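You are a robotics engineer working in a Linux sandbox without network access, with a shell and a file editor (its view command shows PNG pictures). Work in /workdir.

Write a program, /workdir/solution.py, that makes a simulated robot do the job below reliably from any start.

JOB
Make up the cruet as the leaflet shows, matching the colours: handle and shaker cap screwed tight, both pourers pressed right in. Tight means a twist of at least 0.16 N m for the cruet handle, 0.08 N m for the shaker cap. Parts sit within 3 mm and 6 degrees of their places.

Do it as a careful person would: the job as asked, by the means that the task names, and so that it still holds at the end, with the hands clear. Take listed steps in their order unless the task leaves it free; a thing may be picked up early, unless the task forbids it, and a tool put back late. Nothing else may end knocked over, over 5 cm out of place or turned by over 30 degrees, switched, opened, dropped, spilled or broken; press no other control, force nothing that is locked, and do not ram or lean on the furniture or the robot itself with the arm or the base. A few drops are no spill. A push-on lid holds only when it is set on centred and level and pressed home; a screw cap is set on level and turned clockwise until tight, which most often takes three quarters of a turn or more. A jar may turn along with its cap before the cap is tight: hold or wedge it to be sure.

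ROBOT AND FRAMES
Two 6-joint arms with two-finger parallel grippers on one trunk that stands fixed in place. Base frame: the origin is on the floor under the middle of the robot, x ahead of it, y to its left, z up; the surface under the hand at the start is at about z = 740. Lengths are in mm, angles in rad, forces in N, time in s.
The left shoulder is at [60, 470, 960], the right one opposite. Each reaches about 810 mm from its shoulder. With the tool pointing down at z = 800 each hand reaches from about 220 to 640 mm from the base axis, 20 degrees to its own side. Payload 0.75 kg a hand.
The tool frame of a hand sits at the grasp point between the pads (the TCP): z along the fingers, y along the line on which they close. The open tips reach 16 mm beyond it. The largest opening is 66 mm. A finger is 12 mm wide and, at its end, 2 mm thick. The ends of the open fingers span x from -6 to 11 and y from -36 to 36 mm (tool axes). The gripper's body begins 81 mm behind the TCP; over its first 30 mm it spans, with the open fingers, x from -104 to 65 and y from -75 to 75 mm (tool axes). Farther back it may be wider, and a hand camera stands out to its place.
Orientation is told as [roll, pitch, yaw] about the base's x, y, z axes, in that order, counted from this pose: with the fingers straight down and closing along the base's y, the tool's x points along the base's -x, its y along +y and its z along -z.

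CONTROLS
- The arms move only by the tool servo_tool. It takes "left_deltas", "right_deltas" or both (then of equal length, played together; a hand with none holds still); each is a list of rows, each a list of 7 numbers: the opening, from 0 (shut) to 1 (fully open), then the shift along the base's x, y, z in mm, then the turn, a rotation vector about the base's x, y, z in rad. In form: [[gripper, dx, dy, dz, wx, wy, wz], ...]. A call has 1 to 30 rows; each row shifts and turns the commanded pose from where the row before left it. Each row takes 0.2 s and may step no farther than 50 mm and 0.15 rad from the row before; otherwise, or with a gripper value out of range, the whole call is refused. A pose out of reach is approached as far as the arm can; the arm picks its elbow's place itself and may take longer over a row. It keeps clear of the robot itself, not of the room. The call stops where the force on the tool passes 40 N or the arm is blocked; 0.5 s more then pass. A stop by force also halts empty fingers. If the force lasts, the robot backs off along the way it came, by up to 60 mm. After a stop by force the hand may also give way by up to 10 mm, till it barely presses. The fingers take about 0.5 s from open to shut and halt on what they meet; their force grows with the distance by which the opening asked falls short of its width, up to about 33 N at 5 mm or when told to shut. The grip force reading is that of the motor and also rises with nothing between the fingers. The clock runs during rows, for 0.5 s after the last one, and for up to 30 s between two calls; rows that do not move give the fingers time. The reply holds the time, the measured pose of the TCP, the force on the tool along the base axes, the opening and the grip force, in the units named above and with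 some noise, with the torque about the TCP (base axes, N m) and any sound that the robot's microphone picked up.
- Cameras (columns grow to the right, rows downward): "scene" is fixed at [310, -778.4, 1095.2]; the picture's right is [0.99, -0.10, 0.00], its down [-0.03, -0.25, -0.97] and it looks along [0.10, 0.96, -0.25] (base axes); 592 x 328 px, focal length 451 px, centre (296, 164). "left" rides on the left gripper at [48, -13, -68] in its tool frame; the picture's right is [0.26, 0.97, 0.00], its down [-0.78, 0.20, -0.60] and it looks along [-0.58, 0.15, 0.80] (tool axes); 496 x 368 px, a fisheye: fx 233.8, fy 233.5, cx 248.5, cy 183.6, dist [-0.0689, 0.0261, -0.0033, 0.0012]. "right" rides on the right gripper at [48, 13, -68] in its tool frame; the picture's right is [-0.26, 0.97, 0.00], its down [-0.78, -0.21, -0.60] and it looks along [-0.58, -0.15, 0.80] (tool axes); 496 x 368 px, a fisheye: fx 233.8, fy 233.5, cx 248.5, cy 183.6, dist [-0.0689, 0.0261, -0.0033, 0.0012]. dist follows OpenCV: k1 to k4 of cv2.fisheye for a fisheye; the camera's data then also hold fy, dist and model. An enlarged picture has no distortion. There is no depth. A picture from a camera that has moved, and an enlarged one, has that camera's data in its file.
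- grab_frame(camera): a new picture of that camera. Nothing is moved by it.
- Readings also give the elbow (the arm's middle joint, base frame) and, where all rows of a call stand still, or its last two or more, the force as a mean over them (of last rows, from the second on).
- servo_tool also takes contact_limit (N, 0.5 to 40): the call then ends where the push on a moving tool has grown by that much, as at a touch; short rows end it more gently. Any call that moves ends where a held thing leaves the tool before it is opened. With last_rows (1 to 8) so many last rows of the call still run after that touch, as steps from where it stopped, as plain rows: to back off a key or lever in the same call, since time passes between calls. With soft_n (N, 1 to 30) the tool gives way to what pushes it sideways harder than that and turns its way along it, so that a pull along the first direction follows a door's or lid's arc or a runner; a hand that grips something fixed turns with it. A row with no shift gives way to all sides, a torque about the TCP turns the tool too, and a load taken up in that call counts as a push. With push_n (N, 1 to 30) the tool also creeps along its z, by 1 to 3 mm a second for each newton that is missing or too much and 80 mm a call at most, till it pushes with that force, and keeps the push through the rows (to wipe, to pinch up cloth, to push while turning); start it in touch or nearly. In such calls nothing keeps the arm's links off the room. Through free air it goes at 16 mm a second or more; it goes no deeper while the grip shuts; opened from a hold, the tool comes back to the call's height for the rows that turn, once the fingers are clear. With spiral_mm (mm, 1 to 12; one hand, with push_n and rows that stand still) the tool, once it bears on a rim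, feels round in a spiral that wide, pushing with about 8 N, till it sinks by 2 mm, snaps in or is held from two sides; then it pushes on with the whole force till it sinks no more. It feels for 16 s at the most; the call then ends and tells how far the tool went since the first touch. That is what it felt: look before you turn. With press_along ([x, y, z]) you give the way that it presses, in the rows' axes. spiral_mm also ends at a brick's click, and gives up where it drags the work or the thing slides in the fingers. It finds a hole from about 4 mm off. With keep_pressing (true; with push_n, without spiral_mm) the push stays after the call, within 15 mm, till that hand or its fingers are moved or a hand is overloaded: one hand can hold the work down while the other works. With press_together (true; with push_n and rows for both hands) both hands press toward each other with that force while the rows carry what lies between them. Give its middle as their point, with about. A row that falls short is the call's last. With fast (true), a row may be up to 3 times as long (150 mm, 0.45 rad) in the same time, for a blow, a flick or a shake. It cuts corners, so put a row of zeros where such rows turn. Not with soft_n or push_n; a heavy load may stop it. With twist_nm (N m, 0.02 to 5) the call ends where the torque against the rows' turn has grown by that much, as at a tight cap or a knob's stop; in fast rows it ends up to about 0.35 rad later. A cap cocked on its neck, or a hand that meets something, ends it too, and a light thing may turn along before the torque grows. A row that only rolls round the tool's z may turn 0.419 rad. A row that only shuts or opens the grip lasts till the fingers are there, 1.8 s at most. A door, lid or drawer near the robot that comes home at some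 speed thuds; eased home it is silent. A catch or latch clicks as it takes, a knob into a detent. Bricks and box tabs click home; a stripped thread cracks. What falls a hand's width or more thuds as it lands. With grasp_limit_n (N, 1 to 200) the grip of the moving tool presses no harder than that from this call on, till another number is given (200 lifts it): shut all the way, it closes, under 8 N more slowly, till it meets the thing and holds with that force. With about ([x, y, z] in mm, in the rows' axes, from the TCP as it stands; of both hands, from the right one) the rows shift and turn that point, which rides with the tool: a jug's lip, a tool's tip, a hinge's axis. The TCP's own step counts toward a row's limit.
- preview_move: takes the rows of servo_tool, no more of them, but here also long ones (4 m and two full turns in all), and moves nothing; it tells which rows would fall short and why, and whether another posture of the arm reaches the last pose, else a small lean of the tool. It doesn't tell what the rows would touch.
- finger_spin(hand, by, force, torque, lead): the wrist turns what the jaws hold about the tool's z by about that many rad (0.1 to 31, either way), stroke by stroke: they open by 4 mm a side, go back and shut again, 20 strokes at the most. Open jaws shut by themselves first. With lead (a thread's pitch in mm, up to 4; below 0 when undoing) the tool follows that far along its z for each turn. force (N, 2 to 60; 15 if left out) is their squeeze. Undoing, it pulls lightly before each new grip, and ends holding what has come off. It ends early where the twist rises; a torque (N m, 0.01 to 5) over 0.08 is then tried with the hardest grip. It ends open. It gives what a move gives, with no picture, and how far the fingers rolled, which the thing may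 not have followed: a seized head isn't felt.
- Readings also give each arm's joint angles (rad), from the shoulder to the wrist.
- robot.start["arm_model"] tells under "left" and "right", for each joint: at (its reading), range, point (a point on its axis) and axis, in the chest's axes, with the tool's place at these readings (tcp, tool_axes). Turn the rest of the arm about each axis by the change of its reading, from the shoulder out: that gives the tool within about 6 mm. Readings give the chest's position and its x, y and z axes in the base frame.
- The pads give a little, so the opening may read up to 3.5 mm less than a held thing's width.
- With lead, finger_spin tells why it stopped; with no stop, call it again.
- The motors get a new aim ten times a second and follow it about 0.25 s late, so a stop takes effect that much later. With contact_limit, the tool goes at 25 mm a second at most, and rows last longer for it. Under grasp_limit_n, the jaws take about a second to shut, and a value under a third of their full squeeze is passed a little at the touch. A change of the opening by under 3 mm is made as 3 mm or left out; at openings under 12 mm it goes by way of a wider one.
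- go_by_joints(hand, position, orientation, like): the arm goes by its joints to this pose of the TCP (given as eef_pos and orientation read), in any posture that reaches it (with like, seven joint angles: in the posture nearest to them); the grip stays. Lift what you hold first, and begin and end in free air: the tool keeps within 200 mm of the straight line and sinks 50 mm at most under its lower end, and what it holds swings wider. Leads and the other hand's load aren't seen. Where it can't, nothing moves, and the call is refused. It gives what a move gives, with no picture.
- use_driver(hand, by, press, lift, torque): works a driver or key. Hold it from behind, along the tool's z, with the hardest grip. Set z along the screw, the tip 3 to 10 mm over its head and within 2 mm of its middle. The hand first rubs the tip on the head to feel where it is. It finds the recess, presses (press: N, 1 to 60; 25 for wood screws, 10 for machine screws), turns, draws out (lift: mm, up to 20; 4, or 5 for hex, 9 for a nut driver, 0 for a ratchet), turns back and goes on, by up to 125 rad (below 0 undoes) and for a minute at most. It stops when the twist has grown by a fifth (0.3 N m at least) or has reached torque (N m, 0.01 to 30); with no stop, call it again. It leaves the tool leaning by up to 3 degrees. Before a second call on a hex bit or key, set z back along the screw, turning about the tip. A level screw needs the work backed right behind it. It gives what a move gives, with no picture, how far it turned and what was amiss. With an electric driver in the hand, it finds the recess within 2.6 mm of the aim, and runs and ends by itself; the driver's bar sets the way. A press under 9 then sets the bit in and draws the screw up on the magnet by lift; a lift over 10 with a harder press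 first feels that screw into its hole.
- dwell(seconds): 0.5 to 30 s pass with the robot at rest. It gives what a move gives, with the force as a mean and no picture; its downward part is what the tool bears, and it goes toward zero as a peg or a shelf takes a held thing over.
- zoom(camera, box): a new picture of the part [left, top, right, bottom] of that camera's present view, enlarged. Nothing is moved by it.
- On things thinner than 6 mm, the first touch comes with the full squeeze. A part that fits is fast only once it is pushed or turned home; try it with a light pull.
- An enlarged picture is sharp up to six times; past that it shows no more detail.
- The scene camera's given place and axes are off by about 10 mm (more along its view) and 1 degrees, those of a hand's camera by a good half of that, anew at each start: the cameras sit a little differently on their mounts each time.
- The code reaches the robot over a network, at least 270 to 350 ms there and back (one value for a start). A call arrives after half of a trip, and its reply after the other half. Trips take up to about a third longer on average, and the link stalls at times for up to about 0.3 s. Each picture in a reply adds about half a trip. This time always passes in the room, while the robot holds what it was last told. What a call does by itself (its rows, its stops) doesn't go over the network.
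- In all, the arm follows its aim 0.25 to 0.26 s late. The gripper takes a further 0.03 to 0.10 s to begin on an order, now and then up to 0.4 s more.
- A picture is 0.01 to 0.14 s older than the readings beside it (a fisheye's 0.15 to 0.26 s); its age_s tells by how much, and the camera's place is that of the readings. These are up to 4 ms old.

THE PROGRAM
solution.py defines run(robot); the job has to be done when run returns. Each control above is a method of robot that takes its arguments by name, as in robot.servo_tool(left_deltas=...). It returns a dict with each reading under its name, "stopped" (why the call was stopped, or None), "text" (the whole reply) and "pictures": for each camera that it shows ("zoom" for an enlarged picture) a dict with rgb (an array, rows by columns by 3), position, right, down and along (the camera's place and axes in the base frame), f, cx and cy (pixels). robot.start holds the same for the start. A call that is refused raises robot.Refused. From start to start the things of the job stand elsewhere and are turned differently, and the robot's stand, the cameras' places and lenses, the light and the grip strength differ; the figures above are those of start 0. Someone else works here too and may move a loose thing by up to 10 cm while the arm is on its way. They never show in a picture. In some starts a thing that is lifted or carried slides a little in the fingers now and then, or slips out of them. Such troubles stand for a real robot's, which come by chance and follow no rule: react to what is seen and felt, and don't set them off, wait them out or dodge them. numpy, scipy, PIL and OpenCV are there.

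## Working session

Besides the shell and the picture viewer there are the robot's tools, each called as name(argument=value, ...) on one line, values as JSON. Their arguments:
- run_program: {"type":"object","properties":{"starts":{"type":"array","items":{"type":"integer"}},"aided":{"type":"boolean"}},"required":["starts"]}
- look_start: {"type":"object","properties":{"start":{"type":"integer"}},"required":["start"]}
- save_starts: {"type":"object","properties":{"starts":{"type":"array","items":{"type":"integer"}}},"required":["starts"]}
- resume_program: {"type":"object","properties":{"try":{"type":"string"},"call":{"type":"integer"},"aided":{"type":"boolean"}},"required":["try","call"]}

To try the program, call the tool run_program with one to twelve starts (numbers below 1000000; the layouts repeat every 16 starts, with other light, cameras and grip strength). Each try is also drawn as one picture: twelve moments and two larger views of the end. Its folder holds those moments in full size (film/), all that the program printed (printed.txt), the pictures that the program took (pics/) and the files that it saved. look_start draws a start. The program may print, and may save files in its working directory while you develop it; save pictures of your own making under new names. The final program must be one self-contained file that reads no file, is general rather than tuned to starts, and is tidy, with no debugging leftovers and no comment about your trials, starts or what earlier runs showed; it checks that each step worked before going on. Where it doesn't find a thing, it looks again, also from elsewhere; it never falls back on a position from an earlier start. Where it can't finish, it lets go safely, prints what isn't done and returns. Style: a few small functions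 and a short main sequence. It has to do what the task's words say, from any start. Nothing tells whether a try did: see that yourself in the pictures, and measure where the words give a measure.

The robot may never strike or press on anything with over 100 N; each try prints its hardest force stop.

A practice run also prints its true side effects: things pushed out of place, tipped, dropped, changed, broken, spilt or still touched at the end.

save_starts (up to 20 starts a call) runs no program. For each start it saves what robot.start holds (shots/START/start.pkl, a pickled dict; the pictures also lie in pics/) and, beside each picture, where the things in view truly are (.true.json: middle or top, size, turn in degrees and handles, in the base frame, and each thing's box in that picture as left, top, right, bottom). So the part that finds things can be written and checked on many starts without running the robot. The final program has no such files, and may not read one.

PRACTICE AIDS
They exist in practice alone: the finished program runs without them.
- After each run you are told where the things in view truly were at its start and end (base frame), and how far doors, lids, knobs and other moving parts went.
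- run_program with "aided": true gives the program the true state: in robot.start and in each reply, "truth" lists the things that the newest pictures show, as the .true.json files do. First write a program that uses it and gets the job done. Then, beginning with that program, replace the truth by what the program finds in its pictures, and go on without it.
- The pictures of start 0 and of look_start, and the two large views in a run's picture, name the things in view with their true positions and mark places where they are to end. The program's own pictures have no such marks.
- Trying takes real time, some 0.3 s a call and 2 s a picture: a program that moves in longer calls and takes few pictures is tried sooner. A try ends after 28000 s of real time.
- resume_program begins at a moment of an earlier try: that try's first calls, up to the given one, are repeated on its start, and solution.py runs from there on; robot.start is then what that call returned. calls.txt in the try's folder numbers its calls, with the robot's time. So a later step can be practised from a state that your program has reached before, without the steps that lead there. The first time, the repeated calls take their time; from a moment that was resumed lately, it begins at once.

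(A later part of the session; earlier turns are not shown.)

View /workdir/v/scenes0.png

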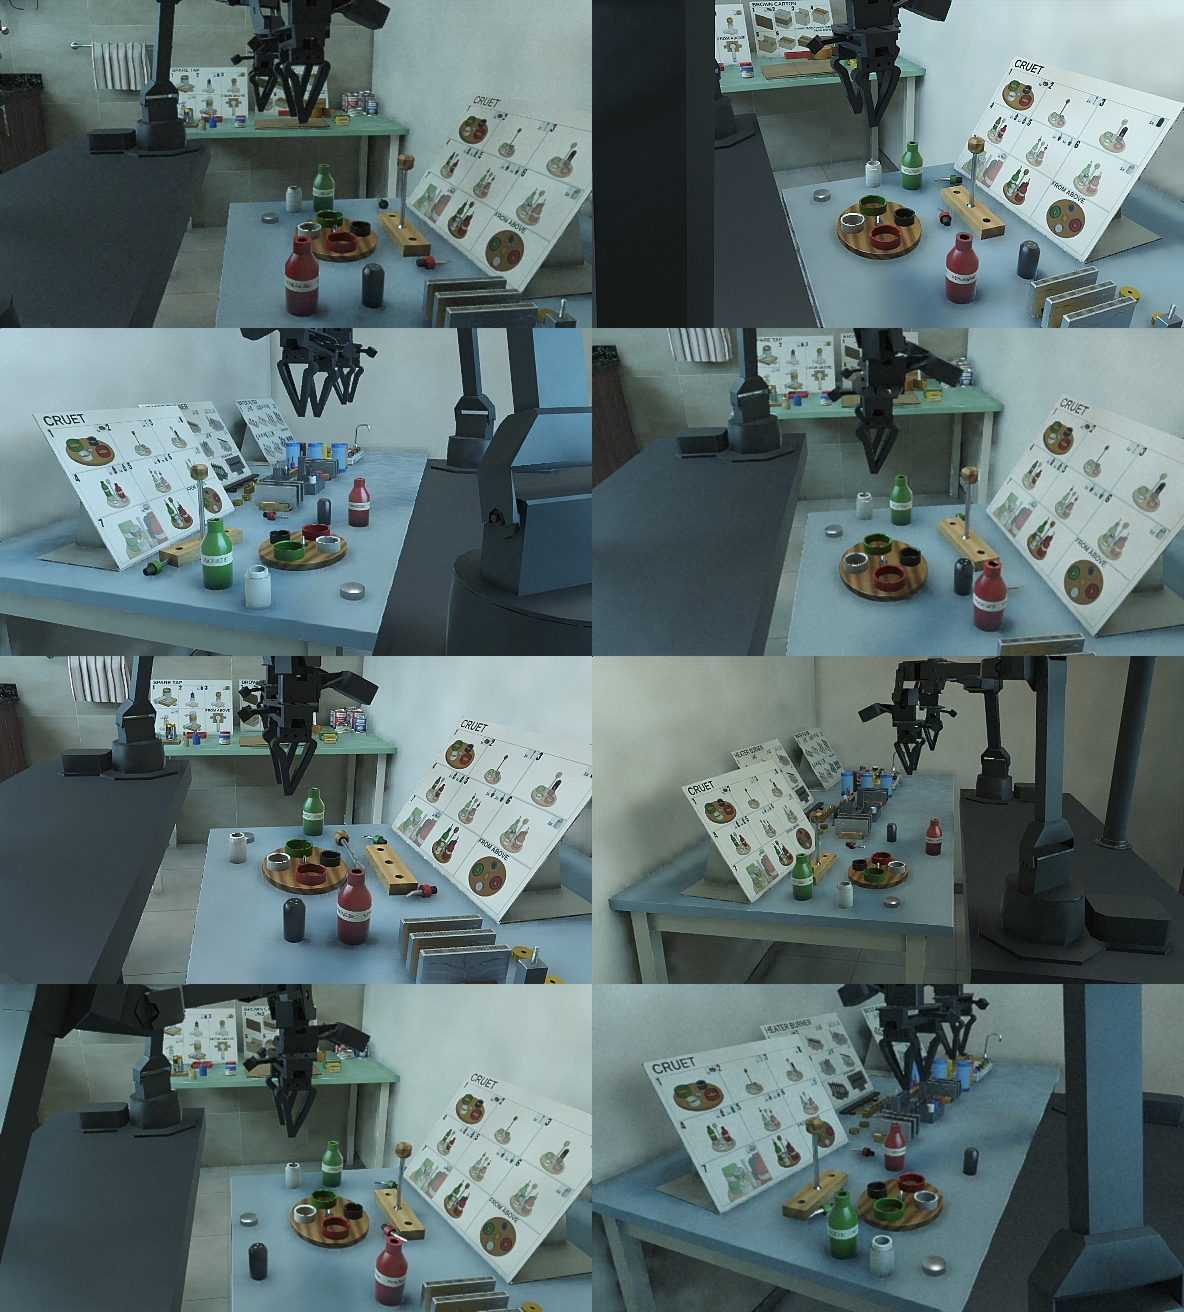

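View /workdir/v/scenes1.png

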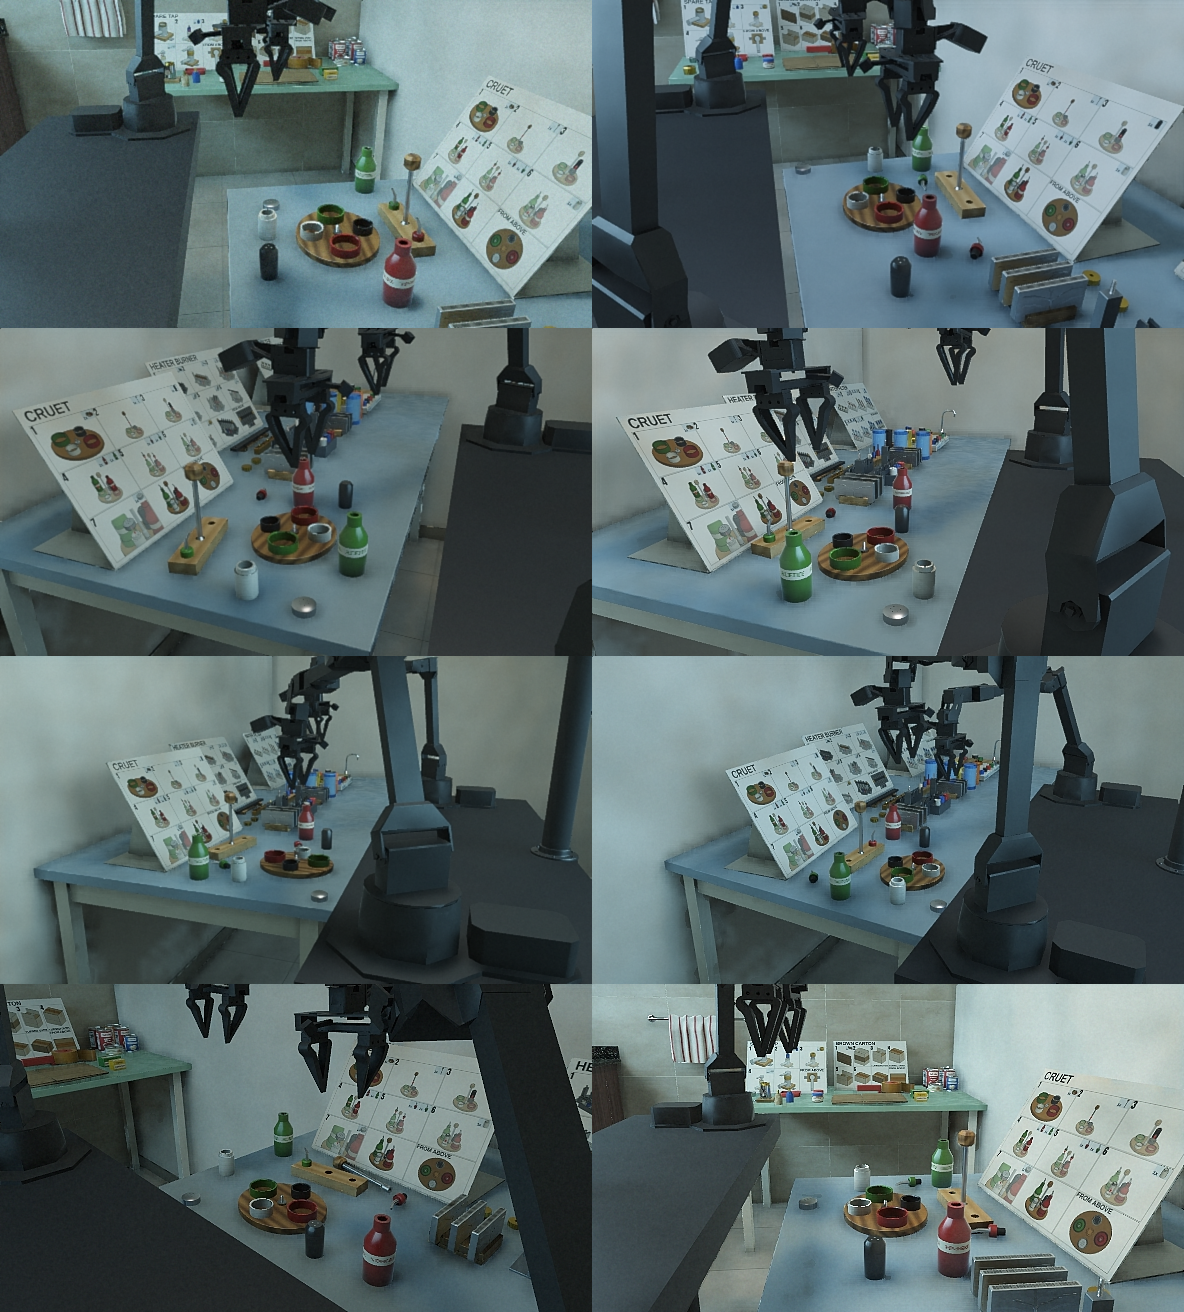

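```bash
cd /workdir; cat > truth.py <<'E'
import json,glob
def things(s):
    T={}
    for c in ['scene','left','right']:
        for t in json.load(open(f'shots/{s}/pics/000_{c}.true.json'))['things']:
            T.setdefault(t['name'],t)
    return T
if __name__=='__main__':
  names=['cruet stand','cruet parts block','cruet handle','green pourer','red pourer','oil bottle','vinegar bottle','salt shaker','shaker cap','pepper pot','slotted block']
  for n in names:
    print(n)
    for s in range(16):
        t=things(s).get(n)
        print('  ',s,t and (t['centre'],t['size'],t['yaw'],t['tilt'],t['foot_top_z'],{k:v for k,v in t.items() if k not in('name','centre','size','yaw','tilt','foot_top_z','box')}))
  print(set(k for s in range(16) for k in things(s)))
  for s in range(16): print(s,json.load(open(f'shots/{s}/pics/000_scene.json')))
E
python3 truth.py
cat > solution.py <<'E'
def run(robot):
    r=robot.zoom(camera='scene',box=[10,70,230,240])
    print(r['text'])
    print({k:(v if k!='rgb' else v.shape) for k,v in r['pictures']['zoom'].items()})
    r=robot.zoom(camera='scene',box=[10,90,130,180])
    r=robot.zoom(camera='scene',box=[90,80,210,170])
    r=robot.zoom(camera='scene',box=[50,150,170,240])
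    r=robot.zoom(camera='scene',box=[110,130,230,220])
    r=robot.zoom(camera='scene',box=[190,190,330,280])
    r=robot.zoom(camera='scene',box=[120,120,240,240])
    r=robot.zoom(camera='scene',box=[260,220,340,310])
    r=robot.zoom(camera='left',box=[150,100,350,250])
    print({k:(v if k!='rgb' else v.shape) for k,v in r['pictures']['zoom'].items()})
E
```

```text
cruet stand
   0 ([460.0, 23.0, 756.0], [190.0, 160.0, 32.0], -89.0, 0, [740.0, 772.0], {})
   1 ([351.0, 85.0, 756.0], [190.0, 160.0, 32.0], -97.0, 0, [740.0, 772.0], {})
   2 ([373.0, 19.0, 756.0], [190.0, 160.0, 32.0], -99.0, 0, [740.0, 772.0], {})
   3 ([353.0, 10.0, 756.0], [190.0, 160.0, 32.0], -84.0, 0, [740.0, 772.0], {})
   4 ([440.0, 23.0, 756.0], [190.0, 160.0, 32.0], -87.0, 0, [740.0, 772.0], {})
   5 ([398.0, 75.0, 756.0], [190.0, 160.0, 32.0], -90.0, 0, [740.0, 772.0], {})
   6 ([448.0, 75.0, 756.0], [190.0, 160.0, 32.0], -90.0, 0, [740.0, 772.0], {})
   7 ([384.0, 32.0, 756.0], [190.0, 160.0, 32.0], -89.0, 0, [740.0, 772.0], {})
   8 ([457.0, 21.0, 756.0], [190.0, 160.0, 32.0], -89.0, 0, [740.0, 772.0], {})
   9 ([384.0, -18.0, 756.0], [190.0, 160.0, 32.0], -91.0, 0, [740.0, 772.0], {})
   10 ([448.0, 25.0, 756.0], [190.0, 160.0, 32.0], -90.0, 0, [740.0, 772.0], {})
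   11 ([388.0, 79.0, 756.0], [190.0, 160.0, 32.0], -102.0, 0, [740.0, 772.0], {})
   12 ([367.0, 4.0, 756.0], [190.0, 160.0, 32.0], 1.0, 0, [740.0, 772.0], {})
   13 ([366.0, 126.0, 756.0], [190.0, 160.0, 32.0], -91.0, 0, [740.0, 772.0], {})
   14 ([386.0, 113.0, 756.0], [190.0, 160.0, 32.0], -93.0, 0, [740.0, 772.0], {})
   15 ([442.0, 29.0, 756.0], [190.0, 160.0, 32.0], -83.0, 0, [740.0, 772.0], {})
cruet parts block
   0 ([593.0, 25.0, 751.0], [170.0, 50.0, 23.0], -90.0, 0, [740.0, 763.0], {})
   1 ([543.0, 75.0, 751.0], [170.0, 50.0, 23.0], -90.0, 0, [740.0, 763.0], {})
   2 ([558.0, 65.0, 751.0], [170.0, 50.0, 23.0], -106.0, 0, [740.0, 763.0], {})
   3 ([522.0, 74.0, 751.0], [170.0, 50.0, 23.0], -77.0, 0, [740.0, 763.0], {})
   4 ([599.0, 1.0, 751.0], [170.0, 50.0, 23.0], -91.0, 0, [740.0, 763.0], {})
   5 ([561.0, 85.0, 751.0], [170.0, 50.0, 23.0], -93.0, 0, [740.0, 763.0], {})
   6 ([593.0, 75.0, 751.0], [170.0, 50.0, 23.0], -90.0, 0, [740.0, 763.0], {})
   7 ([544.0, 75.0, 751.0], [170.0, 50.0, 23.0], -88.0, 0, [740.0, 763.0], {})
   8 ([595.0, 27.0, 751.0], [170.0, 50.0, 23.0], -89.0, 0, [740.0, 763.0], {})
   9 ([554.0, -15.0, 751.0], [170.0, 50.0, 23.0], -93.0, 0, [740.0, 763.0], {})
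   10 ([597.0, 120.0, 751.0], [170.0, 50.0, 23.0], -79.0, 0, [740.0, 763.0], {})
   11 ([563.0, 54.0, 751.0], [170.0, 50.0, 23.0], -99.0, 0, [740.0, 763.0], {})
   12 ([579.0, -60.0, 751.0], [170.0, 50.0, 23.0], -103.0, 0, [740.0, 763.0], {})
   13 ([526.0, 115.0, 751.0], [170.0, 50.0, 23.0], -92.0, 0, [740.0, 763.0], {})
   14 ([543.0, 128.0, 751.0], [170.0, 50.0, 23.0], -83.0, 0, [740.0, 763.0], {})
   15 ([593.0, 22.0, 751.0], [170.0, 50.0, 23.0], -84.0, 0, [740.0, 763.0], {})
cruet handle
   0 ([593.0, 25.0, 826.0], [32.0, 32.0, 162.0], 90.0, 0, [745.0, 907.0], {})
   1 ([543.0, 75.0, 826.0], [32.0, 32.0, 162.0], 90.0, 0, [745.0, 907.0], {})
   2 ([558.0, 65.0, 826.0], [32.0, 32.0, 162.0], 74.0, 0, [745.0, 907.0], {})
   3 ([522.0, 74.0, 826.0], [32.0, 32.0, 162.0], 103.0, 0, [745.0, 907.0], {})
   4 ([542.0, 76.0, 753.0], [32.0, 32.0, 162.0], -87.0, 87, [732.0, 773.0], {})
   5 ([561.0, 85.0, 826.0], [32.0, 32.0, 162.0], 87.0, 0, [745.0, 907.0], {})
   6 ([593.0, 75.0, 826.0], [32.0, 32.0, 162.0], 90.0, 0, [745.0, 907.0], {})
   7 ([544.0, 75.0, 826.0], [32.0, 32.0, 162.0], 92.0, 0, [745.0, 907.0], {})
   8 ([595.0, 27.0, 826.0], [32.0, 32.0, 162.0], 91.0, 0, [745.0, 907.0], {})
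   9 ([554.0, -15.0, 826.0], [32.0, 32.0, 162.0], 87.0, 0, [745.0, 907.0], {})
   10 ([597.0, 120.0, 826.0], [32.0, 32.0, 162.0], 101.0, 0, [745.0, 907.0], {})
   11 ([563.0, 54.0, 826.0], [32.0, 32.0, 162.0], 81.0, 0, [745.0, 907.0], {})
   12 ([579.0, -60.0, 826.0], [32.0, 32.0, 162.0], 77.0, 0, [745.0, 907.0], {})
   13 ([526.0, 115.0, 826.0], [32.0, 32.0, 162.0], 88.0, 0, [745.0, 907.0], {})
   14 ([603.0, 83.0, 752.0], [32.0, 32.0, 162.0], 176.0, 86, [727.0, 778.0], {})
   15 ([593.0, 22.0, 826.0], [32.0, 32.0, 162.0], 96.0, 0, [745.0, 907.0], {})
green pourer
   0 ([607.0, 204.0, 751.0], [23.0, 23.0, 62.0], 176.0, 90, [738.0, 765.0], {})
   1 ([565.0, 216.0, 751.0], [23.0, 23.0, 62.0], -118.0, 90, [738.0, 765.0], {})
   2 ([579.0, 179.0, 751.0], [23.0, 23.0, 62.0], -9.0, 90, [738.0, 765.0], {})
   3 ([525.0, 176.0, 751.0], [23.0, 23.0, 62.0], 95.0, 90, [735.0, 767.0], {})
   4 ([613.0, 145.0, 751.0], [23.0, 23.0, 62.0], -145.0, 90, [738.0, 765.0], {})
   5 ([564.0, 144.0, 779.0], [23.0, 23.0, 62.0], -93.0, 0, [748.0, 810.0], {})
   6 ([615.0, 206.0, 751.0], [23.0, 23.0, 62.0], -133.0, 90, [738.0, 765.0], {})
   7 ([502.0, 131.0, 751.0], [23.0, 23.0, 62.0], 148.0, 90, [738.0, 765.0], {})
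   8 ([593.0, 87.0, 779.0], [23.0, 23.0, 62.0], -89.0, 0, [748.0, 810.0], {})
   9 ([496.0, 49.0, 751.0], [23.0, 23.0, 62.0], -22.0, 90, [738.0, 765.0], {})
   10 ([586.0, 179.0, 779.0], [23.0, 23.0, 62.0], -79.0, 0, [748.0, 810.0], {})
   11 ([572.0, 114.0, 779.0], [23.0, 23.0, 62.0], -99.0, 0, [748.0, 810.0], {})
   12 ([546.0, 70.0, 751.0], [23.0, 23.0, 62.0], 68.0, 90, [738.0, 765.0], {})
   13 ([570.0, 269.0, 751.0], [23.0, 23.0, 62.0], 31.0, 90, [738.0, 765.0], {})
   14 ([535.0, 187.0, 779.0], [23.0, 23.0, 62.0], -83.0, 0, [748.0, 810.0], {})
   15 ([509.0, 185.0, 751.0], [23.0, 23.0, 62.0], -84.0, 90, [738.0, 765.0], {})
red pourer
   0 ([607.0, -108.0, 751.0], [23.0, 23.0, 62.0], 88.0, 90, [738.0, 765.0], {})
   1 ([485.0, 76.0, 751.0], [23.0, 23.0, 62.0], 164.0, 90, [738.0, 765.0], {})
   2 ([498.0, -165.0, 751.0], [23.0, 23.0, 62.0], -101.0, 90, [738.0, 765.0], {})
   3 ([554.0, -79.0, 751.0], [23.0, 23.0, 62.0], 84.0, 90, [738.0, 765.0], {})
   4 ([622.0, -95.0, 751.0], [23.0, 23.0, 62.0], -82.0, 90, [738.0, 765.0], {})
   5 ([499.0, -102.0, 751.0], [23.0, 23.0, 62.0], -110.0, 90, [738.0, 765.0], {})
   6 ([559.0, 0.0, 751.0], [23.0, 23.0, 62.0], 21.0, 90, [738.0, 765.0], {})
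   7 ([560.0, -154.0, 751.0], [23.0, 23.0, 62.0], 82.0, 90, [738.0, 765.0], {})
   8 ([596.0, -33.0, 779.0], [23.0, 23.0, 62.0], -89.0, 0, [748.0, 810.0], {})
   9 ([508.0, -207.0, 751.0], [23.0, 23.0, 62.0], 141.0, 90, [738.0, 765.0], {})
   10 ([585.0, -132.0, 751.0], [23.0, 23.0, 62.0], 5.0, 90, [738.0, 765.0], {})
   11 ([548.0, -106.0, 751.0], [23.0, 23.0, 62.0], 13.0, 90, [738.0, 765.0], {})
   12 ([401.0, -129.0, 751.0], [23.0, 23.0, 62.0], -144.0, 90, [738.0, 765.0], {})
   13 ([524.0, 55.0, 779.0], [23.0, 23.0, 62.0], -92.0, 0, [748.0, 810.0], {})
   14 ([557.0, -37.0, 751.0], [23.0, 23.0, 62.0], -90.0, 90, [738.0, 765.0], {})
   15 ([610.0, -74.0, 751.0], [23.0, 23.0, 62.0], -105.0, 90, [738.0, 765.0], {})
oil bottle
   0 ([465.0, 197.0, 793.0], [48.0, 48.0, 106.0], 21.0, 0, [740.0, 846.0], {})
   1 ([481.0, 235.0, 793.0], [48.0, 48.0, 106.0], 90.0, 0, [740.0, 846.0], {})
   2 ([460.0, 195.0, 793.0], [48.0, 48.0, 106.0], 83.0, 0, [740.0, 846.0], {})
   3 ([408.0, 199.0, 793.0], [48.0, 48.0, 106.0], 103.0, 0, [740.0, 846.0], {})
   4 ([488.0, 221.0, 793.0], [48.0, 48.0, 106.0], -74.0, 0, [740.0, 846.0], {})
   5 ([553.0, 236.0, 793.0], [48.0, 48.0, 106.0], -75.0, 0, [740.0, 846.0], {})
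   6 ([490.0, 249.0, 793.0], [48.0, 48.0, 106.0], -106.0, 0, [740.0, 846.0], {})
   7 ([411.0, 209.0, 793.0], [48.0, 48.0, 106.0], 51.0, 0, [740.0, 846.0], {})
   8 ([572.0, 222.0, 793.0], [48.0, 48.0, 106.0], 94.0, 0, [740.0, 846.0], {})
   9 ([527.0, 145.0, 793.0], [48.0, 48.0, 106.0], -176.0, 0, [740.0, 846.0], {})
   10 ([318.0, 91.0, 793.0], [48.0, 48.0, 106.0], -147.0, 0, [740.0, 846.0], {})
   11 ([437.0, 235.0, 793.0], [48.0, 48.0, 106.0], -162.0, 0, [740.0, 846.0], {})
   12 ([567.0, 143.0, 793.0], [48.0, 48.0, 106.0], -3.0, 0, [740.0, 846.0], {})
   13 ([466.0, 307.0, 793.0], [48.0, 48.0, 106.0], -8.0, 0, [740.0, 846.0], {})
   14 ([579.0, 308.0, 793.0], [48.0, 48.0, 106.0], -3.0, 0, [740.0, 846.0], {})
   15 ([589.0, 192.0, 793.0], [48.0, 48.0, 106.0], -89.0, 0, [740.0, 846.0], {})
vinegar bottle
   0 ([369.0, -204.0, 793.0], [48.0, 48.0, 106.0], -140.0, 0, [740.0, 846.0], {})
   1 ([412.0, -128.0, 793.0], [48.0, 48.0, 106.0], -18.0, 0, [740.0, 846.0], {})
   2 ([307.0, -189.0, 793.0], [48.0, 48.0, 106.0], 62.0, 0, [740.0, 846.0], {})
   3 ([501.0, -148.0, 793.0], [48.0, 48.0, 106.0], 77.0, 0, [740.0, 846.0], {})
   4 ([481.0, -196.0, 793.0], [48.0, 48.0, 106.0], -173.0, 0, [740.0, 846.0], {})
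   5 ([259.0, -110.0, 793.0], [48.0, 48.0, 106.0], 12.0, 0, [740.0, 846.0], {})
   6 ([497.0, -157.0, 793.0], [48.0, 48.0, 106.0], -104.0, 0, [740.0, 846.0], {})
   7 ([463.0, -123.0, 793.0], [48.0, 48.0, 106.0], -129.0, 0, [740.0, 846.0], {})
   8 ([511.0, -160.0, 793.0], [48.0, 48.0, 106.0], 31.0, 0, [740.0, 846.0], {})
   9 ([423.0, -179.0, 793.0], [48.0, 48.0, 106.0], 30.0, 0, [740.0, 846.0], {})
   10 ([485.0, -128.0, 793.0], [48.0, 48.0, 106.0], 38.0, 0, [740.0, 846.0], {})
   11 ([404.0, -212.0, 793.0], [48.0, 48.0, 106.0], -38.0, 0, [740.0, 846.0], {})
   12 ([416.0, -243.0, 793.0], [48.0, 48.0, 106.0], 3.0, 0, [740.0, 846.0], {})
   13 ([527.0, -76.0, 793.0], [48.0, 48.0, 106.0], 149.0, 0, [740.0, 846.0], {})
   14 ([351.0, -137.0, 793.0], [48.0, 48.0, 106.0], 83.0, 0, [740.0, 846.0], {})
   15 ([524.0, -178.0, 793.0], [48.0, 48.0, 106.0], 1.0, 0, [740.0, 846.0], {})
salt shaker
   0 ([398.0, 200.0, 767.0], [36.0, 36.0, 54.0], -84.0, 0, [740.0, 794.0], {})
   1 ([402.0, 271.0, 767.0], [36.0, 36.0, 54.0], -80.0, 0, [740.0, 794.0], {})
   2 ([372.0, 241.0, 767.0], [36.0, 36.0, 54.0], -154.0, 0, [740.0, 794.0], {})
   3 ([329.0, 230.0, 767.0], [36.0, 36.0, 54.0], 165.0, 0, [740.0, 794.0], {})
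   4 ([314.0, 85.0, 767.0], [36.0, 36.0, 54.0], -75.0, 0, [740.0, 794.0], {})
   5 ([444.0, 262.0, 767.0], [36.0, 36.0, 54.0], -128.0, 0, [740.0, 794.0], {})
   6 ([396.0, 248.0, 767.0], [36.0, 36.0, 54.0], 116.0, 0, [740.0, 794.0], {})
   7 ([334.0, 227.0, 767.0], [36.0, 36.0, 54.0], 91.0, 0, [740.0, 794.0], {})
   8 ([325.0, 50.0, 767.0], [36.0, 36.0, 54.0], -113.0, 0, [740.0, 794.0], {})
   9 ([415.0, 164.0, 767.0], [36.0, 36.0, 54.0], -164.0, 0, [740.0, 794.0], {})
   10 ([456.0, 214.0, 767.0], [36.0, 36.0, 54.0], 79.0, 0, [740.0, 794.0], {})
   11 ([251.0, 166.0, 767.0], [36.0, 36.0, 54.0], 6.0, 0, [740.0, 794.0], {})
   12 ([470.0, 128.0, 767.0], [36.0, 36.0, 54.0], -90.0, 0, [740.0, 794.0], {})
   13 ([338.0, 269.0, 767.0], [36.0, 36.0, 54.0], 41.0, 0, [740.0, 794.0], {})
   14 ([409.0, 318.0, 767.0], [36.0, 36.0, 54.0], 36.0, 0, [740.0, 794.0], {})
   15 ([405.0, 178.0, 767.0], [36.0, 36.0, 54.0], 177.0, 0, [740.0, 794.0], {})
shaker cap
   0 ([340.0, 141.0, 747.0], [37.0, 37.0, 15.0], 75.0, 0, [740.0, 755.0], {})
   1 ([277.0, 248.0, 747.0], [37.0, 37.0, 15.0], 85.0, 0, [740.0, 755.0], {})
   2 ([250.0, 173.0, 747.0], [37.0, 37.0, 15.0], 80.0, 0, [740.0, 755.0], {})
   3 ([261.0, 159.0, 747.0], [37.0, 37.0, 15.0], -176.0, 0, [740.0, 755.0], {})
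   4 ([333.0, 186.0, 747.0], [37.0, 37.0, 15.0], 107.0, 0, [740.0, 755.0], {})
   5 ([339.0, 243.0, 747.0], [37.0, 37.0, 15.0], 79.0, 0, [740.0, 755.0], {})
   6 ([285.0, 97.0, 747.0], [37.0, 37.0, 15.0], 95.0, 0, [740.0, 755.0], {})
   7 ([263.0, 190.0, 747.0], [37.0, 37.0, 15.0], 91.0, 0, [740.0, 755.0], {})
   8 ([343.0, 164.0, 747.0], [37.0, 37.0, 15.0], 170.0, 0, [740.0, 755.0], {})
   9 ([246.0, 192.0, 747.0], [37.0, 37.0, 15.0], 10.0, 0, [740.0, 755.0], {})
   10 ([358.0, 221.0, 747.0], [37.0, 37.0, 15.0], 58.0, 0, [740.0, 755.0], {})
   11 ([272.0, 244.0, 747.0], [37.0, 37.0, 15.0], 71.0, 0, [740.0, 755.0], {})
   12 ([261.0, 173.0, 747.0], [37.0, 37.0, 15.0], 105.0, 0, [740.0, 755.0], {})
   13 ([245.0, 254.0, 747.0], [37.0, 37.0, 15.0], 109.0, 0, [740.0, 755.0], {})
   14 ([278.0, 264.0, 747.0], [37.0, 37.0, 15.0], 75.0, 0, [740.0, 755.0], {})
   15 ([291.0, 89.0, 747.0], [37.0, 37.0, 15.0], 103.0, 0, [740.0, 755.0], {})
pepper pot
   0 ([473.0, -201.0, 769.0], [32.0, 32.0, 58.0], -108.0, 0, [740.0, 798.0], {})
   1 ([539.0, -120.0, 769.0], [32.0, 32.0, 58.0], 74.0, 0, [740.0, 798.0], {})
   2 ([382.0, -170.0, 769.0], [32.0, 32.0, 58.0], 7.0, 0, [740.0, 798.0], {})
   3 ([482.0, -66.0, 769.0], [32.0, 32.0, 58.0], 33.0, 0, [740.0, 798.0], {})
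   4 ([395.0, -189.0, 769.0], [32.0, 32.0, 58.0], -67.0, 0, [740.0, 798.0], {})
   5 ([398.0, -200.0, 769.0], [32.0, 32.0, 58.0], -91.0, 0, [740.0, 798.0], {})
   6 ([294.0, -75.0, 769.0], [32.0, 32.0, 58.0], -142.0, 0, [740.0, 798.0], {})
   7 ([299.0, -170.0, 769.0], [32.0, 32.0, 58.0], 139.0, 0, [740.0, 798.0], {})
   8 ([316.0, -73.0, 769.0], [32.0, 32.0, 58.0], -155.0, 0, [740.0, 798.0], {})
   9 ([347.0, -271.0, 769.0], [32.0, 32.0, 58.0], 121.0, 0, [740.0, 798.0], {})
   10 ([394.0, -151.0, 769.0], [32.0, 32.0, 58.0], -10.0, 0, [740.0, 798.0], {})
   11 ([361.0, -71.0, 769.0], [32.0, 32.0, 58.0], 76.0, 0, [740.0, 798.0], {})
   12 ([332.0, -169.0, 769.0], [32.0, 32.0, 58.0], 45.0, 0, [740.0, 798.0], {})
   13 ([415.0, -62.0, 769.0], [32.0, 32.0, 58.0], -10.0, 0, [740.0, 798.0], {})
   14 ([327.0, -28.0, 769.0], [32.0, 32.0, 58.0], -145.0, 0, [740.0, 798.0], {})
   15 ([406.0, -181.0, 769.0], [32.0, 32.0, 58.0], -30.0, 0, [740.0, 798.0], {})
slotted block
   0 ([583.0, -292.0, 751.0], [96.0, 80.0, 22.0], -90.0, 0, [740.0, 762.0], {})
   1 ([533.0, -242.0, 751.0], [96.0, 80.0, 22.0], -90.0, 0, [740.0, 762.0], {})
   2 ([533.0, -292.0, 751.0], [96.0, 80.0, 22.0], -90.0, 0, [740.0, 762.0], {})
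   3 ([533.0, -292.0, 751.0], [96.0, 80.0, 22.0], -90.0, 0, [740.0, 762.0], {})
   4 ([583.0, -292.0, 751.0], [96.0, 80.0, 22.0], -90.0, 0, [740.0, 762.0], {})
   5 ([533.0, -242.0, 751.0], [96.0, 80.0, 22.0], -90.0, 0, [740.0, 762.0], {})
   6 ([583.0, -242.0, 751.0], [96.0, 80.0, 22.0], -90.0, 0, [740.0, 762.0], {})
   7 ([533.0, -292.0, 751.0], [96.0, 80.0, 22.0], -90.0, 0, [740.0, 762.0], {})
   8 None
   9 ([533.0, -342.0, 751.0], [96.0, 80.0, 22.0], -90.0, 0, [740.0, 762.0], {})
   10 ([583.0, -292.0, 751.0], [96.0, 80.0, 22.0], -90.0, 0, [740.0, 762.0], {})
   11 ([533.0, -242.0, 751.0], [96.0, 80.0, 22.0], -90.0, 0, [740.0, 762.0], {})
   12 ([533.0, -342.0, 751.0], [96.0, 80.0, 22.0], -90.0, 0, [740.0, 762.0], {})
   13 ([533.0, -192.0, 751.0], [96.0, 80.0, 22.0], -90.0, 0, [740.0, 762.0], {})
   14 ([533.0, -192.0, 751.0], [96.0, 80.0, 22.0], -90.0, 0, [740.0, 762.0], {})
   15 None
{'cruet stand', 'cruet leaflet', 'cruet parts block', 'red pourer', 'oil bottle', 'shaker cap', 'slotted block', 'cruet handle', 'green pourer', 'burner bar', 'thumb nut', 'salt shaker', 'pepper pot', 'vinegar bottle'}
0 {'position': [310.0, -778.4, 1095.2], 'right': [0.9947, -0.1029, 0.0], 'down': [-0.0256, -0.2473, -0.9686], 'along': [0.0997, 0.9635, -0.2486], 'f': 450.6, 'cx': 296.0, 'cy': 164.0, 'age_s': 0.048}
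1 {'position': [128.4, -604.7, 1205.6], 'right': [0.9382, -0.3462, 0.0], 'down': [-0.1405, -0.3808, -0.9139], 'along': [0.3164, 0.8574, -0.4059], 'f': 450.6, 'cx': 296.0, 'cy': 164.0, 'age_s': 0.067}
2 {'position': [128.4, 782.8, 1041.0], 'right': [-0.9473, -0.3203, 0.0], 'down': [-0.0663, 0.1961, -0.9783], 'along': [0.3134, -0.9268, -0.207], 'f': 450.6, 'cx': 296.0, 'cy': 164.0, 'age_s': 0.06}
3 {'position': [309.6, -692.5, 1198.5], 'right': [0.9944, -0.1054, 0.0], 'down': [-0.0413, -0.39, -0.9199], 'along': [0.097, 0.9148, -0.3922], 'f': 450.6, 'cx': 296.0, 'cy': 164.0, 'age_s': 0.098}
4 {'position': [321.2, -749.7, 1136.7], 'right': [0.9928, -0.1199, 0.0], 'down': [-0.0402, -0.3323, -0.9423], 'along': [0.113, 0.9355, -0.3348], 'f': 450.6, 'cx': 296.0, 'cy': 164.0, 'age_s': 0.046}
5 {'position': [215.4, 1177.1, 1217.4], 'right': [-0.9917, -0.1286, 0.0], 'down': [-0.0363, 0.2802, -0.9593], 'along': [0.1234, -0.9513, -0.2825], 'f': 450.6, 'cx': 296.0, 'cy': 164.0, 'age_s': 0.081}
6 {'position': [263.0, -704.7, 1225.8], 'right': [0.9906, -0.1368, 0.0], 'down': [-0.0539, -0.3903, -0.9191], 'along': [0.1258, 0.9105, -0.394], 'f': 450.6, 'cx': 296.0, 'cy': 164.0, 'age_s': 0.115}
7 {'position': [98.7, 734.4, 1172.3], 'right': [-0.9184, -0.3956, 0.0], 'down': [-0.1524, 0.3537, -0.9229], 'along': [0.365, -0.8476, -0.3852], 'f': 450.6, 'cx': 296.0, 'cy': 164.0, 'age_s': 0.1}
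8 {'position': [264.4, -714.0, 1227.7], 'right': [0.987, -0.1606, 0.0], 'down': [-0.0634, -0.39, -0.9186], 'along': [0.1475, 0.9067, -0.3951], 'f': 450.6, 'cx': 296.0, 'cy': 164.0, 'age_s': 0.013}
9 {'position': [183.4, -774.5, 1203.8], 'right': [0.9651, -0.2617, 0.0], 'down': [-0.1055, -0.389, -0.9152], 'along': [0.2395, 0.8833, -0.403], 'f': 450.6, 'cx': 296.0, 'cy': 164.0, 'age_s': 0.062}
10 {'position': [173.5, 738.1, 1165.8], 'right': [-0.9402, -0.3406, 0.0], 'down': [-0.1323, 0.3651, -0.9215], 'along': [0.3139, -0.8664, -0.3883], 'f': 450.6, 'cx': 296.0, 'cy': 164.0, 'age_s': 0.081}
11 {'position': [133.6, 718.9, 1086.8], 'right': [-0.9432, -0.3321, 0.0], 'down': [-0.0986, 0.28, -0.9549], 'along': [0.3171, -0.9007, -0.2969], 'f': 407.8, 'cx': 296.0, 'cy': 164.0, 'age_s': 0.031}
12 {'position': [38.9, 1036.5, 1140.9], 'right': [-0.9548, -0.2973, 0.0], 'down': [-0.0727, 0.2335, -0.9696], 'along': [0.2883, -0.9258, -0.2446], 'f': 450.6, 'cx': 296.0, 'cy': 164.0, 'age_s': 0.036}
13 {'position': [-67.1, 1092.5, 1257.1], 'right': [-0.8865, -0.4628, 0.0], 'down': [-0.1492, 0.2858, -0.9466], 'along': [0.4381, -0.8391, -0.3224], 'f': 450.6, 'cx': 296.0, 'cy': 164.0, 'age_s': 0.095}
14 {'position': [-149.2, -440.9, 1195.0], 'right': [0.6967, -0.7173, 0.0], 'down': [-0.2653, -0.2577, -0.9291], 'along': [0.6665, 0.6474, -0.3698], 'f': 450.6, 'cx': 296.0, 'cy': 164.0, 'age_s': 0.087}
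15 {'position': [367.0, -777.6, 1104.8], 'right': [0.9962, -0.0871, 0.0], 'down': [-0.0226, -0.2583, -0.9658], 'along': [0.0842, 0.9621, -0.2593], 'f': 450.6, 'cx': 296.0, 'cy': 164.0, 'age_s': 0.028}
```

run_program(starts=[11], aided=true)

```text
start 11: the program ran to its end; ended at 5 s after 9 calls; force stops 0; side effects: none; picture: runs/003_start11/film.png
truly, at the start (base frame, mm): cruet stand middle [388.0, 79.0, 756.0], turned -102.0 degrees; oil bottle middle [437.0, 235.0, 793.0], turned -162.0 degrees; vinegar bottle middle [404.0, -212.0, 793.0], turned -38.0 degrees; salt shaker middle [251.0, 166.0, 767.0], turned 6.0 degrees; pepper pot middle [361.0, -71.0, 769.0], turned 76.0 degrees; cruet handle middle [563.0, 54.0, 826.0], turned 81.0 degrees; green pourer middle [572.0, 114.0, 779.0], turned -99.0 degrees; red pourer middle [548.0, -106.0, 751.0], turned 13.0 degrees; shaker cap middle [272.0, 244.0, 747.0], turned 71.0 degrees; cruet parts block middle [563.0, 54.0, 751.0], turned -99.0 degrees; burner bar middle [533.0, -208.0, 775.0], turned -90.0 degrees; cruet leaflet middle [714.0, 17.0, 873.0], turned -90.0 degrees; burner bar middle [533.0, -242.0, 775.0], turned -90.0 degrees; burner bar middle [533.0, -276.0, 775.0], turned -90.0 degrees; slotted block middle [533.0, -242.0, 751.0], turned -90.0 degrees
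truly, at the end (base frame, mm): cruet stand middle [388.0, 79.0, 756.0], turned -102.0 degrees; oil bottle middle [437.0, 235.0, 793.0], turned -162.0 degrees; vinegar bottle middle [404.0, -212.0, 793.0], turned -38.0 degrees; salt shaker middle [251.0, 166.0, 767.0], turned 6.0 degrees; pepper pot middle [361.0, -71.0, 769.0], turned 76.0 degrees; cruet handle middle [563.0, 54.0, 826.0], turned 81.0 degrees; green pourer middle [572.0, 114.0, 779.0], turned -99.0 degrees; red pourer middle [548.0, -106.0, 751.0], turned 13.0 degrees; shaker cap middle [272.0, 244.0, 747.0], turned 71.0 degrees; cruet parts block middle [563.0, 54.0, 751.0], turned -99.0 degrees; burner bar middle [533.0, -208.0, 775.0], turned -90.0 degrees; cruet leaflet middle [714.0, 17.0, 873.0], turned -90.0 degrees; burner bar middle [533.0, -242.0, 775.0], turned -90.0 degrees; burner bar middle [533.0, -276.0, 775.0], turned -90.0 degrees; slotted block middle [533.0, -242.0, 751.0], turned -90.0 degrees
1.93 times; it has an f, cx and cy of its own
{'position': array([ 133.6,  718.9, 1086.8]), 'right': array([-0.9432, -0.3321,  0.    ]), 'down': array([-0.0986,  0.28  , -0.9549]), 'along': array([ 0.3171, -0.9007, -0.2969]), 'f': 786.9, 'cx': 571.1, 'cy': 181.4, 'age_s': 0.042, 'rgb': (328, 592, 3)}
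{'position': array([ 360.4,  239.2, 1053.8]), 'right': array([-0.2549,  0.9668,  0.0136]), 'down': array([0.7871, 0.1993, 0.5836]), 'along': array([ 0.5616,  0.1595, -0.8119]), 'f': 505.7, 'cx': 243.6, 'cy': 271.0, 'age_s': 0.208, 'rgb': (496, 496, 3)}
```

```bash
cd /workdir; ls -R runs/003_start11; cat runs/003_start11/calls.txt; python3 -c "
from PIL import Image
import glob
fs=sorted(glob.glob('runs/003_start11/pics/*zoom*.png'))
print(fs,[Image.open(f).size for f in fs])
W=Image.new('RGB',(592*2,328*4))
for i,f in enumerate(fs[:8]):
    W.paste(Image.open(f),((i%2)*592,(i//2)*328))
W.save('v/z.png')
"
```

```text
runs/003_start11:
calls.txt
film
film.png
pics
printed.txt
solution.py

runs/003_start11/film:
00_0s.png
01_0s.png
02_0s.png
03_0s.png
04_0s.png
05_0s.png
06_5s.png
07_5s.png
08_5s.png
09_5s.png
10_5s.png
11_5s.png

runs/003_start11/pics:
000_left.json
000_left.png
000_right.json
000_right.png
000_scene.json
000_scene.png
001_zoom.json
001_zoom.png
002_zoom.json
002_zoom.png
003_zoom.json
003_zoom.png
004_zoom.json
004_zoom.png
005_zoom.json
005_zoom.png
006_zoom.json
006_zoom.png
007_zoom.json
007_zoom.png
008_zoom.json
008_zoom.png
009_zoom.json
009_zoom.png
1 0.2 s zoom
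2 0.8 s zoom
3 1.2 s zoom
4 1.8 s zoom
5 2.3 s zoom
6 2.8 s zoom
7 3.3 s zoom
8 3.8 s zoom
9 4.3 s zoom
['runs/003_start11/pics/001_zoom.png', 'runs/003_start11/pics/002_zoom.png', 'runs/003_start11/pics/003_zoom.png', 'runs/003_start11/pics/004_zoom.png', 'runs/003_start11/pics/005_zoom.png', 'runs/003_start11/pics/006_zoom.png', 'runs/003_start11/pics/007_zoom.png', 'runs/003_start11/pics/008_zoom.png', 'runs/003_start11/pics/009_zoom.png'] [(592, 328), (592, 328), (592, 328), (592, 328), (592, 328), (592, 328), (592, 328), (592, 328), (496, 496)]
```

View /workdir/v/z.png

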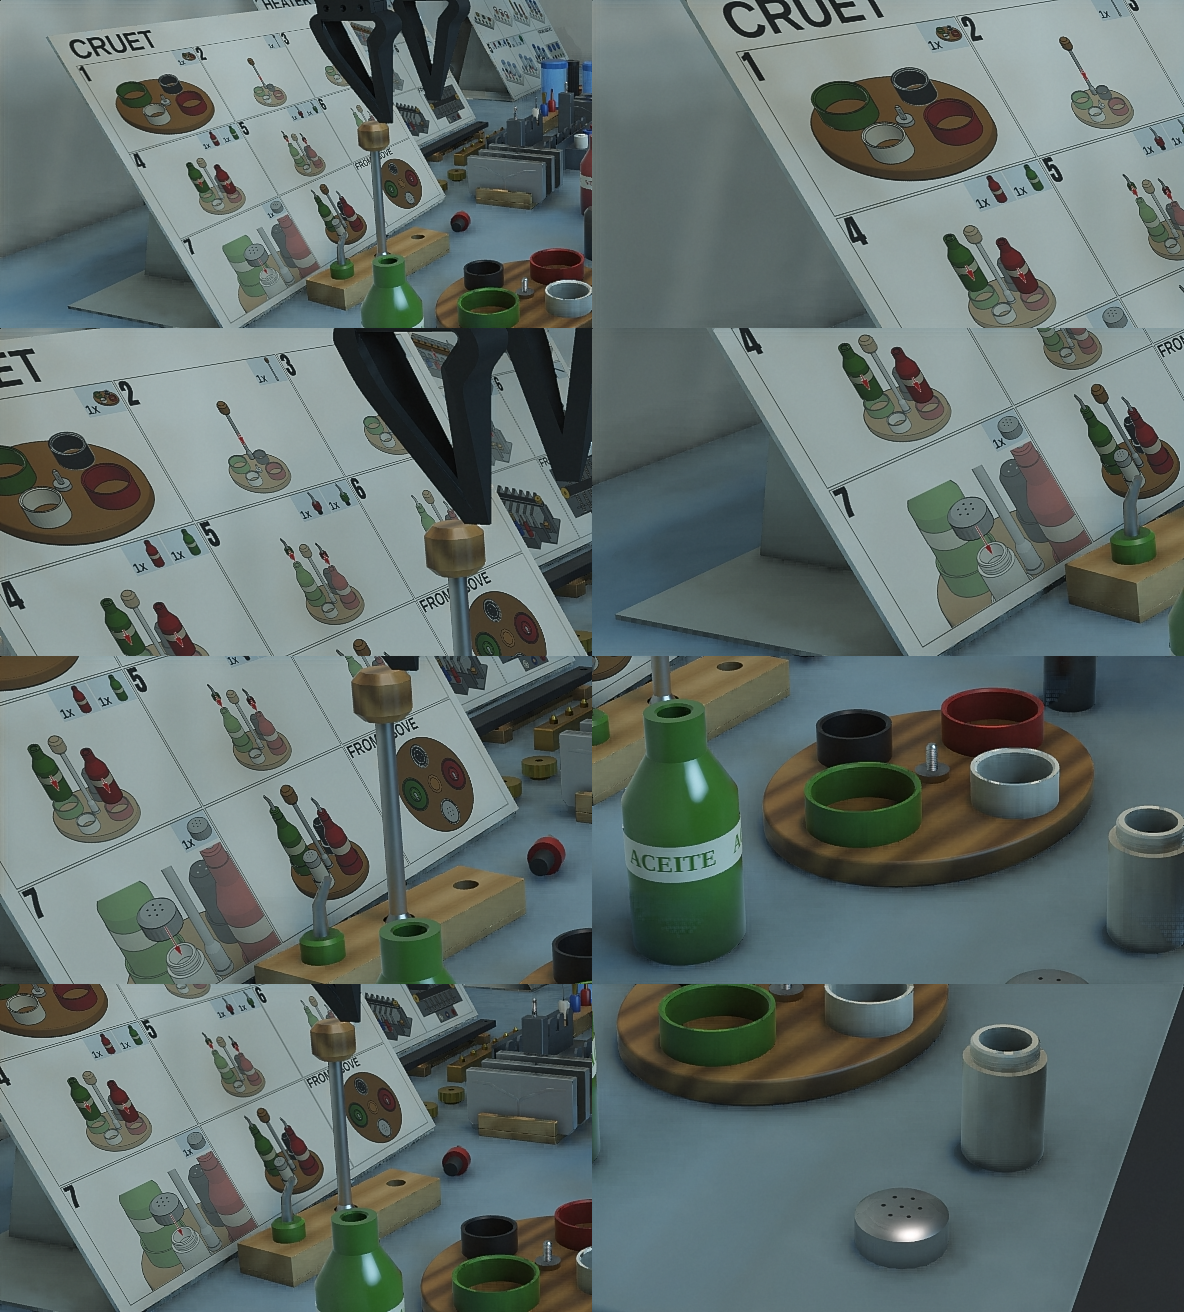

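```bash
cd /workdir; cat > solution.py <<'E'
import numpy as np, time, os, sys
def run(robot):
    print(sys.version, os.getcwd(), [a for a in dir(robot) if not a.startswith('_')])
    def show(tag,r,t0):
        print(tag, round(time.time()-t0,2),'t',r.get('t'), r.get('left_eef_pos'), r.get('left_orientation'), r.get('left_contact_force'), r.get('left_finger_gap'), list(r.get('pictures',{})), r['stopped'])
    t0=time.time(); r=robot.servo_tool(left_deltas=[[1,0,0,-20,0,0,0]]*3); show('down60',r,t0)
    print(r['text']); print(r.keys())
    t0=time.time(); r=robot.dwell(seconds=1); show('dwell',r,t0)
    for i in range(3):
        t0=time.time(); r=robot.servo_tool(left_deltas=[[1,1,0,0,0,0,0]]); show('x+1',r,t0)
    for i in range(3):
        t0=time.time(); r=robot.servo_tool(left_deltas=[[1,0,0,2,0,0,0]]); show('z+2',r,t0)
    for i in range(2):
        t0=time.time(); r=robot.servo_tool(left_deltas=[[1,0,0,0,0,0,0]]); show('0',r,t0)
    t0=time.time(); r=robot.preview_move(left_deltas=[[1,300,-300,-100,0,0,0],[1,0,0,0,0,1.2,0]]); print(r['text'], time.time()-t0)
    t0=time.time(); r=robot.go_by_joints(hand='left',position=[400,150,950],orientation=[0,0,0]); show('gbj',r,t0); print(r['text'])
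    t0=time.time(); r=robot.grab_frame(camera='left'); print(r['text'],r.keys(),time.time()-t0)
E
```

```text
(no output)
```

run_program(starts=[0], aided=true)

```text
start 0: the program ran to its end; ended at 14 s after 13 calls; force stops 0; side effects: none; picture: runs/004_start0/film.png
truly, at the start (base frame, mm): cruet stand middle [460.0, 23.0, 756.0], turned -89.0 degrees; oil bottle middle [465.0, 197.0, 793.0], turned 21.0 degrees; vinegar bottle middle [369.0, -204.0, 793.0], turned -140.0 degrees; salt shaker middle [398.0, 200.0, 767.0], turned -84.0 degrees; pepper pot middle [473.0, -201.0, 769.0], turned -108.0 degrees; cruet handle middle [593.0, 25.0, 826.0], turned 90.0 degrees; green pourer middle [607.0, 204.0, 751.0], turned 176.0 degrees; red pourer middle [607.0, -108.0, 751.0], turned 88.0 degrees; shaker cap middle [340.0, 141.0, 747.0], turned 75.0 degrees; burner bar middle [583.0, -258.0, 775.0], turned -90.0 degrees; burner bar middle [583.0, -292.0, 775.0], turned -90.0 degrees; burner bar middle [583.0, -326.0, 775.0], turned -90.0 degrees; slotted block middle [583.0, -292.0, 751.0], turned -90.0 degrees; cruet parts block middle [593.0, 25.0, 751.0], turned -90.0 degrees; thumb nut middle [698.0, -275.0, 747.0], turned 90.0 degrees
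truly, at the end (base frame, mm): cruet stand middle [460.0, 23.0, 756.0], turned -89.0 degrees; oil bottle middle [465.0, 197.0, 793.0], turned 21.0 degrees; vinegar bottle middle [369.0, -204.0, 793.0], turned -140.0 degrees; salt shaker middle [398.0, 200.0, 767.0], turned -84.0 degrees; pepper pot middle [473.0, -201.0, 769.0], turned -108.0 degrees; cruet handle middle [593.0, 25.0, 826.0], turned 90.0 degrees; green pourer middle [607.0, 204.0, 751.0], turned 176.0 degrees; red pourer middle [607.0, -108.0, 751.0], turned 88.0 degrees; shaker cap middle [340.0, 141.0, 747.0], turned 75.0 degrees; cruet parts block middle [593.0, 25.0, 751.0], turned -90.0 degrees; burner bar middle [583.0, -258.0, 775.0], turned -90.0 degrees; burner bar middle [583.0, -292.0, 775.0], turned -90.0 degrees; burner bar middle [583.0, -326.0, 775.0], turned -90.0 degrees; slotted block middle [583.0, -292.0, 751.0], turned -90.0 degrees; cruet leaflet middle [772.0, -2.0, 873.0], turned -87.0 degrees; thumb nut middle [698.0, -275.0, 747.0], turned 90.0 degrees
w: [143.9, -396.0, 1245.0]
left joints allow a turn about the tool's z of: [3.84, -2.094]
chest position: [-0.1, -0.1, 960.1]
chest axes: [[1.0, 0.0, 0.0], [0.0, 1.0, 0.0], [0.0, 0.0, 1.0]]
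dict_keys(['stopped', 'text', 't', 'left_eef_pos', 'left_orientation', 'left_contact_force', 'left_ft_torque', 'left_finger_gap', 'left_grip_force', 'left_joint angles', 'left_elbow', 'right_eef_pos', 'right_orientation', 'right_contact_force', 'right_ft_torque', 'right_finger_gap', 'right_grip_force', 'right_joint angles', 'right_elbow', "left joints allow a turn about the tool's z of", 'chest position', 'chest axes', 'truth', 'pictures'])
dwell 1.44 t 3.1 [326.2, 137.3, 942.4] [0.007, 0.005, -0.002] [1.0, -1.3, 3.0] 66.1 [] None
x+1 0.82 t 4.1 [326.1, 137.4, 941.9] [0.007, 0.005, -0.002] [-0.8, -0.1, 2.3] 66.1 [] None
x+1 0.86 t 5.2 [326.1, 137.5, 941.3] [0.009, 0.007, -0.002] [-1.7, 2.0, 0.9] 66.1 [] None
x+1 1.36 t 6.2 [326.0, 137.9, 940.2] [0.011, 0.009, -0.002] [-2.4, 1.4, 1.2] 66.1 [] None
z+2 0.83 t 7.3 [325.7, 138.4, 940.2] [0.014, 0.01, -0.002] [-3.3, 2.6, -0.4] 66.1 [] None
z+2 0.77 t 8.3 [325.5, 138.5, 940.2] [0.016, 0.012, -0.002] [-2.1, 1.4, -0.4] 66.1 [] None
z+2 0.99 t 9.3 [324.8, 139.4, 940.4] [0.019, 0.016, -0.002] [-4.3, 3.5, -1.4] 66.1 [] None
0 0.67 t 10.4 [324.9, 139.4, 940.5] [0.019, 0.016, -0.002] [-4.3, 2.8, -1.4] 66.1 [] None
0 1.29 t 11.4 [325.0, 139.3, 940.7] [0.019, 0.014, -0.002] [-3.8, 2.5, -1.8] 66.1 [] None
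left hand would fall short: row 1, 2 (row 1: the arm is stretched; short by 273.0 mm and 0.0 rad; no clear posture reaches the last pose from here) 0.662259578704834
gbj 1.33 t 13.0 [396.3, 153.6, 940.8] [0.016, 0.016, 0.005] [-7.4, 6.0, -0.7] 66.1 [] None
t: 13.0
left_eef_pos: [396.3, 153.6, 940.8]
left_orientation: [0.016, 0.016, 0.005]
left_contact_force: [-7.4, 6.0, -0.7]
left_ft_torque: [-0.04, -0.03, 0.09]
left_finger_gap: 66.1
left_grip_force: 0.0
left_joint angles: [0.754, 0.412, 0.0, 1.396, 0.0, 1.356, 0.757]
left_elbow: [186.9, 350.0, 1211.0]
right_eef_pos: [366.3, -200.8, 1026.6]
right_orientation: [-0.011, 0.014, 0.005]
right_contact_force: [1.3, -0.3, 1.3]
right_ft_torque: [-0.05, 0.06, 0.0]
right_finger_gap: 66.1
right_grip_force: 0.1
right_joint angles: [0.721, 0.178, 0.0, 1.452, 0.002, 1.527, 0.714]
right_elbow: [143.9, -396.0, 1245.0]
chest position: [-0.1, -0.1, 960.1]
chest axes: [[1.0, 0.0, 0.0], [0.0, 1.0, 0.0], [0.0, 0.0, 1.0]]
taken dict_keys(['stopped', 'text', 'taken', 'truth', 'pictures']) 1.2561111450195312
```

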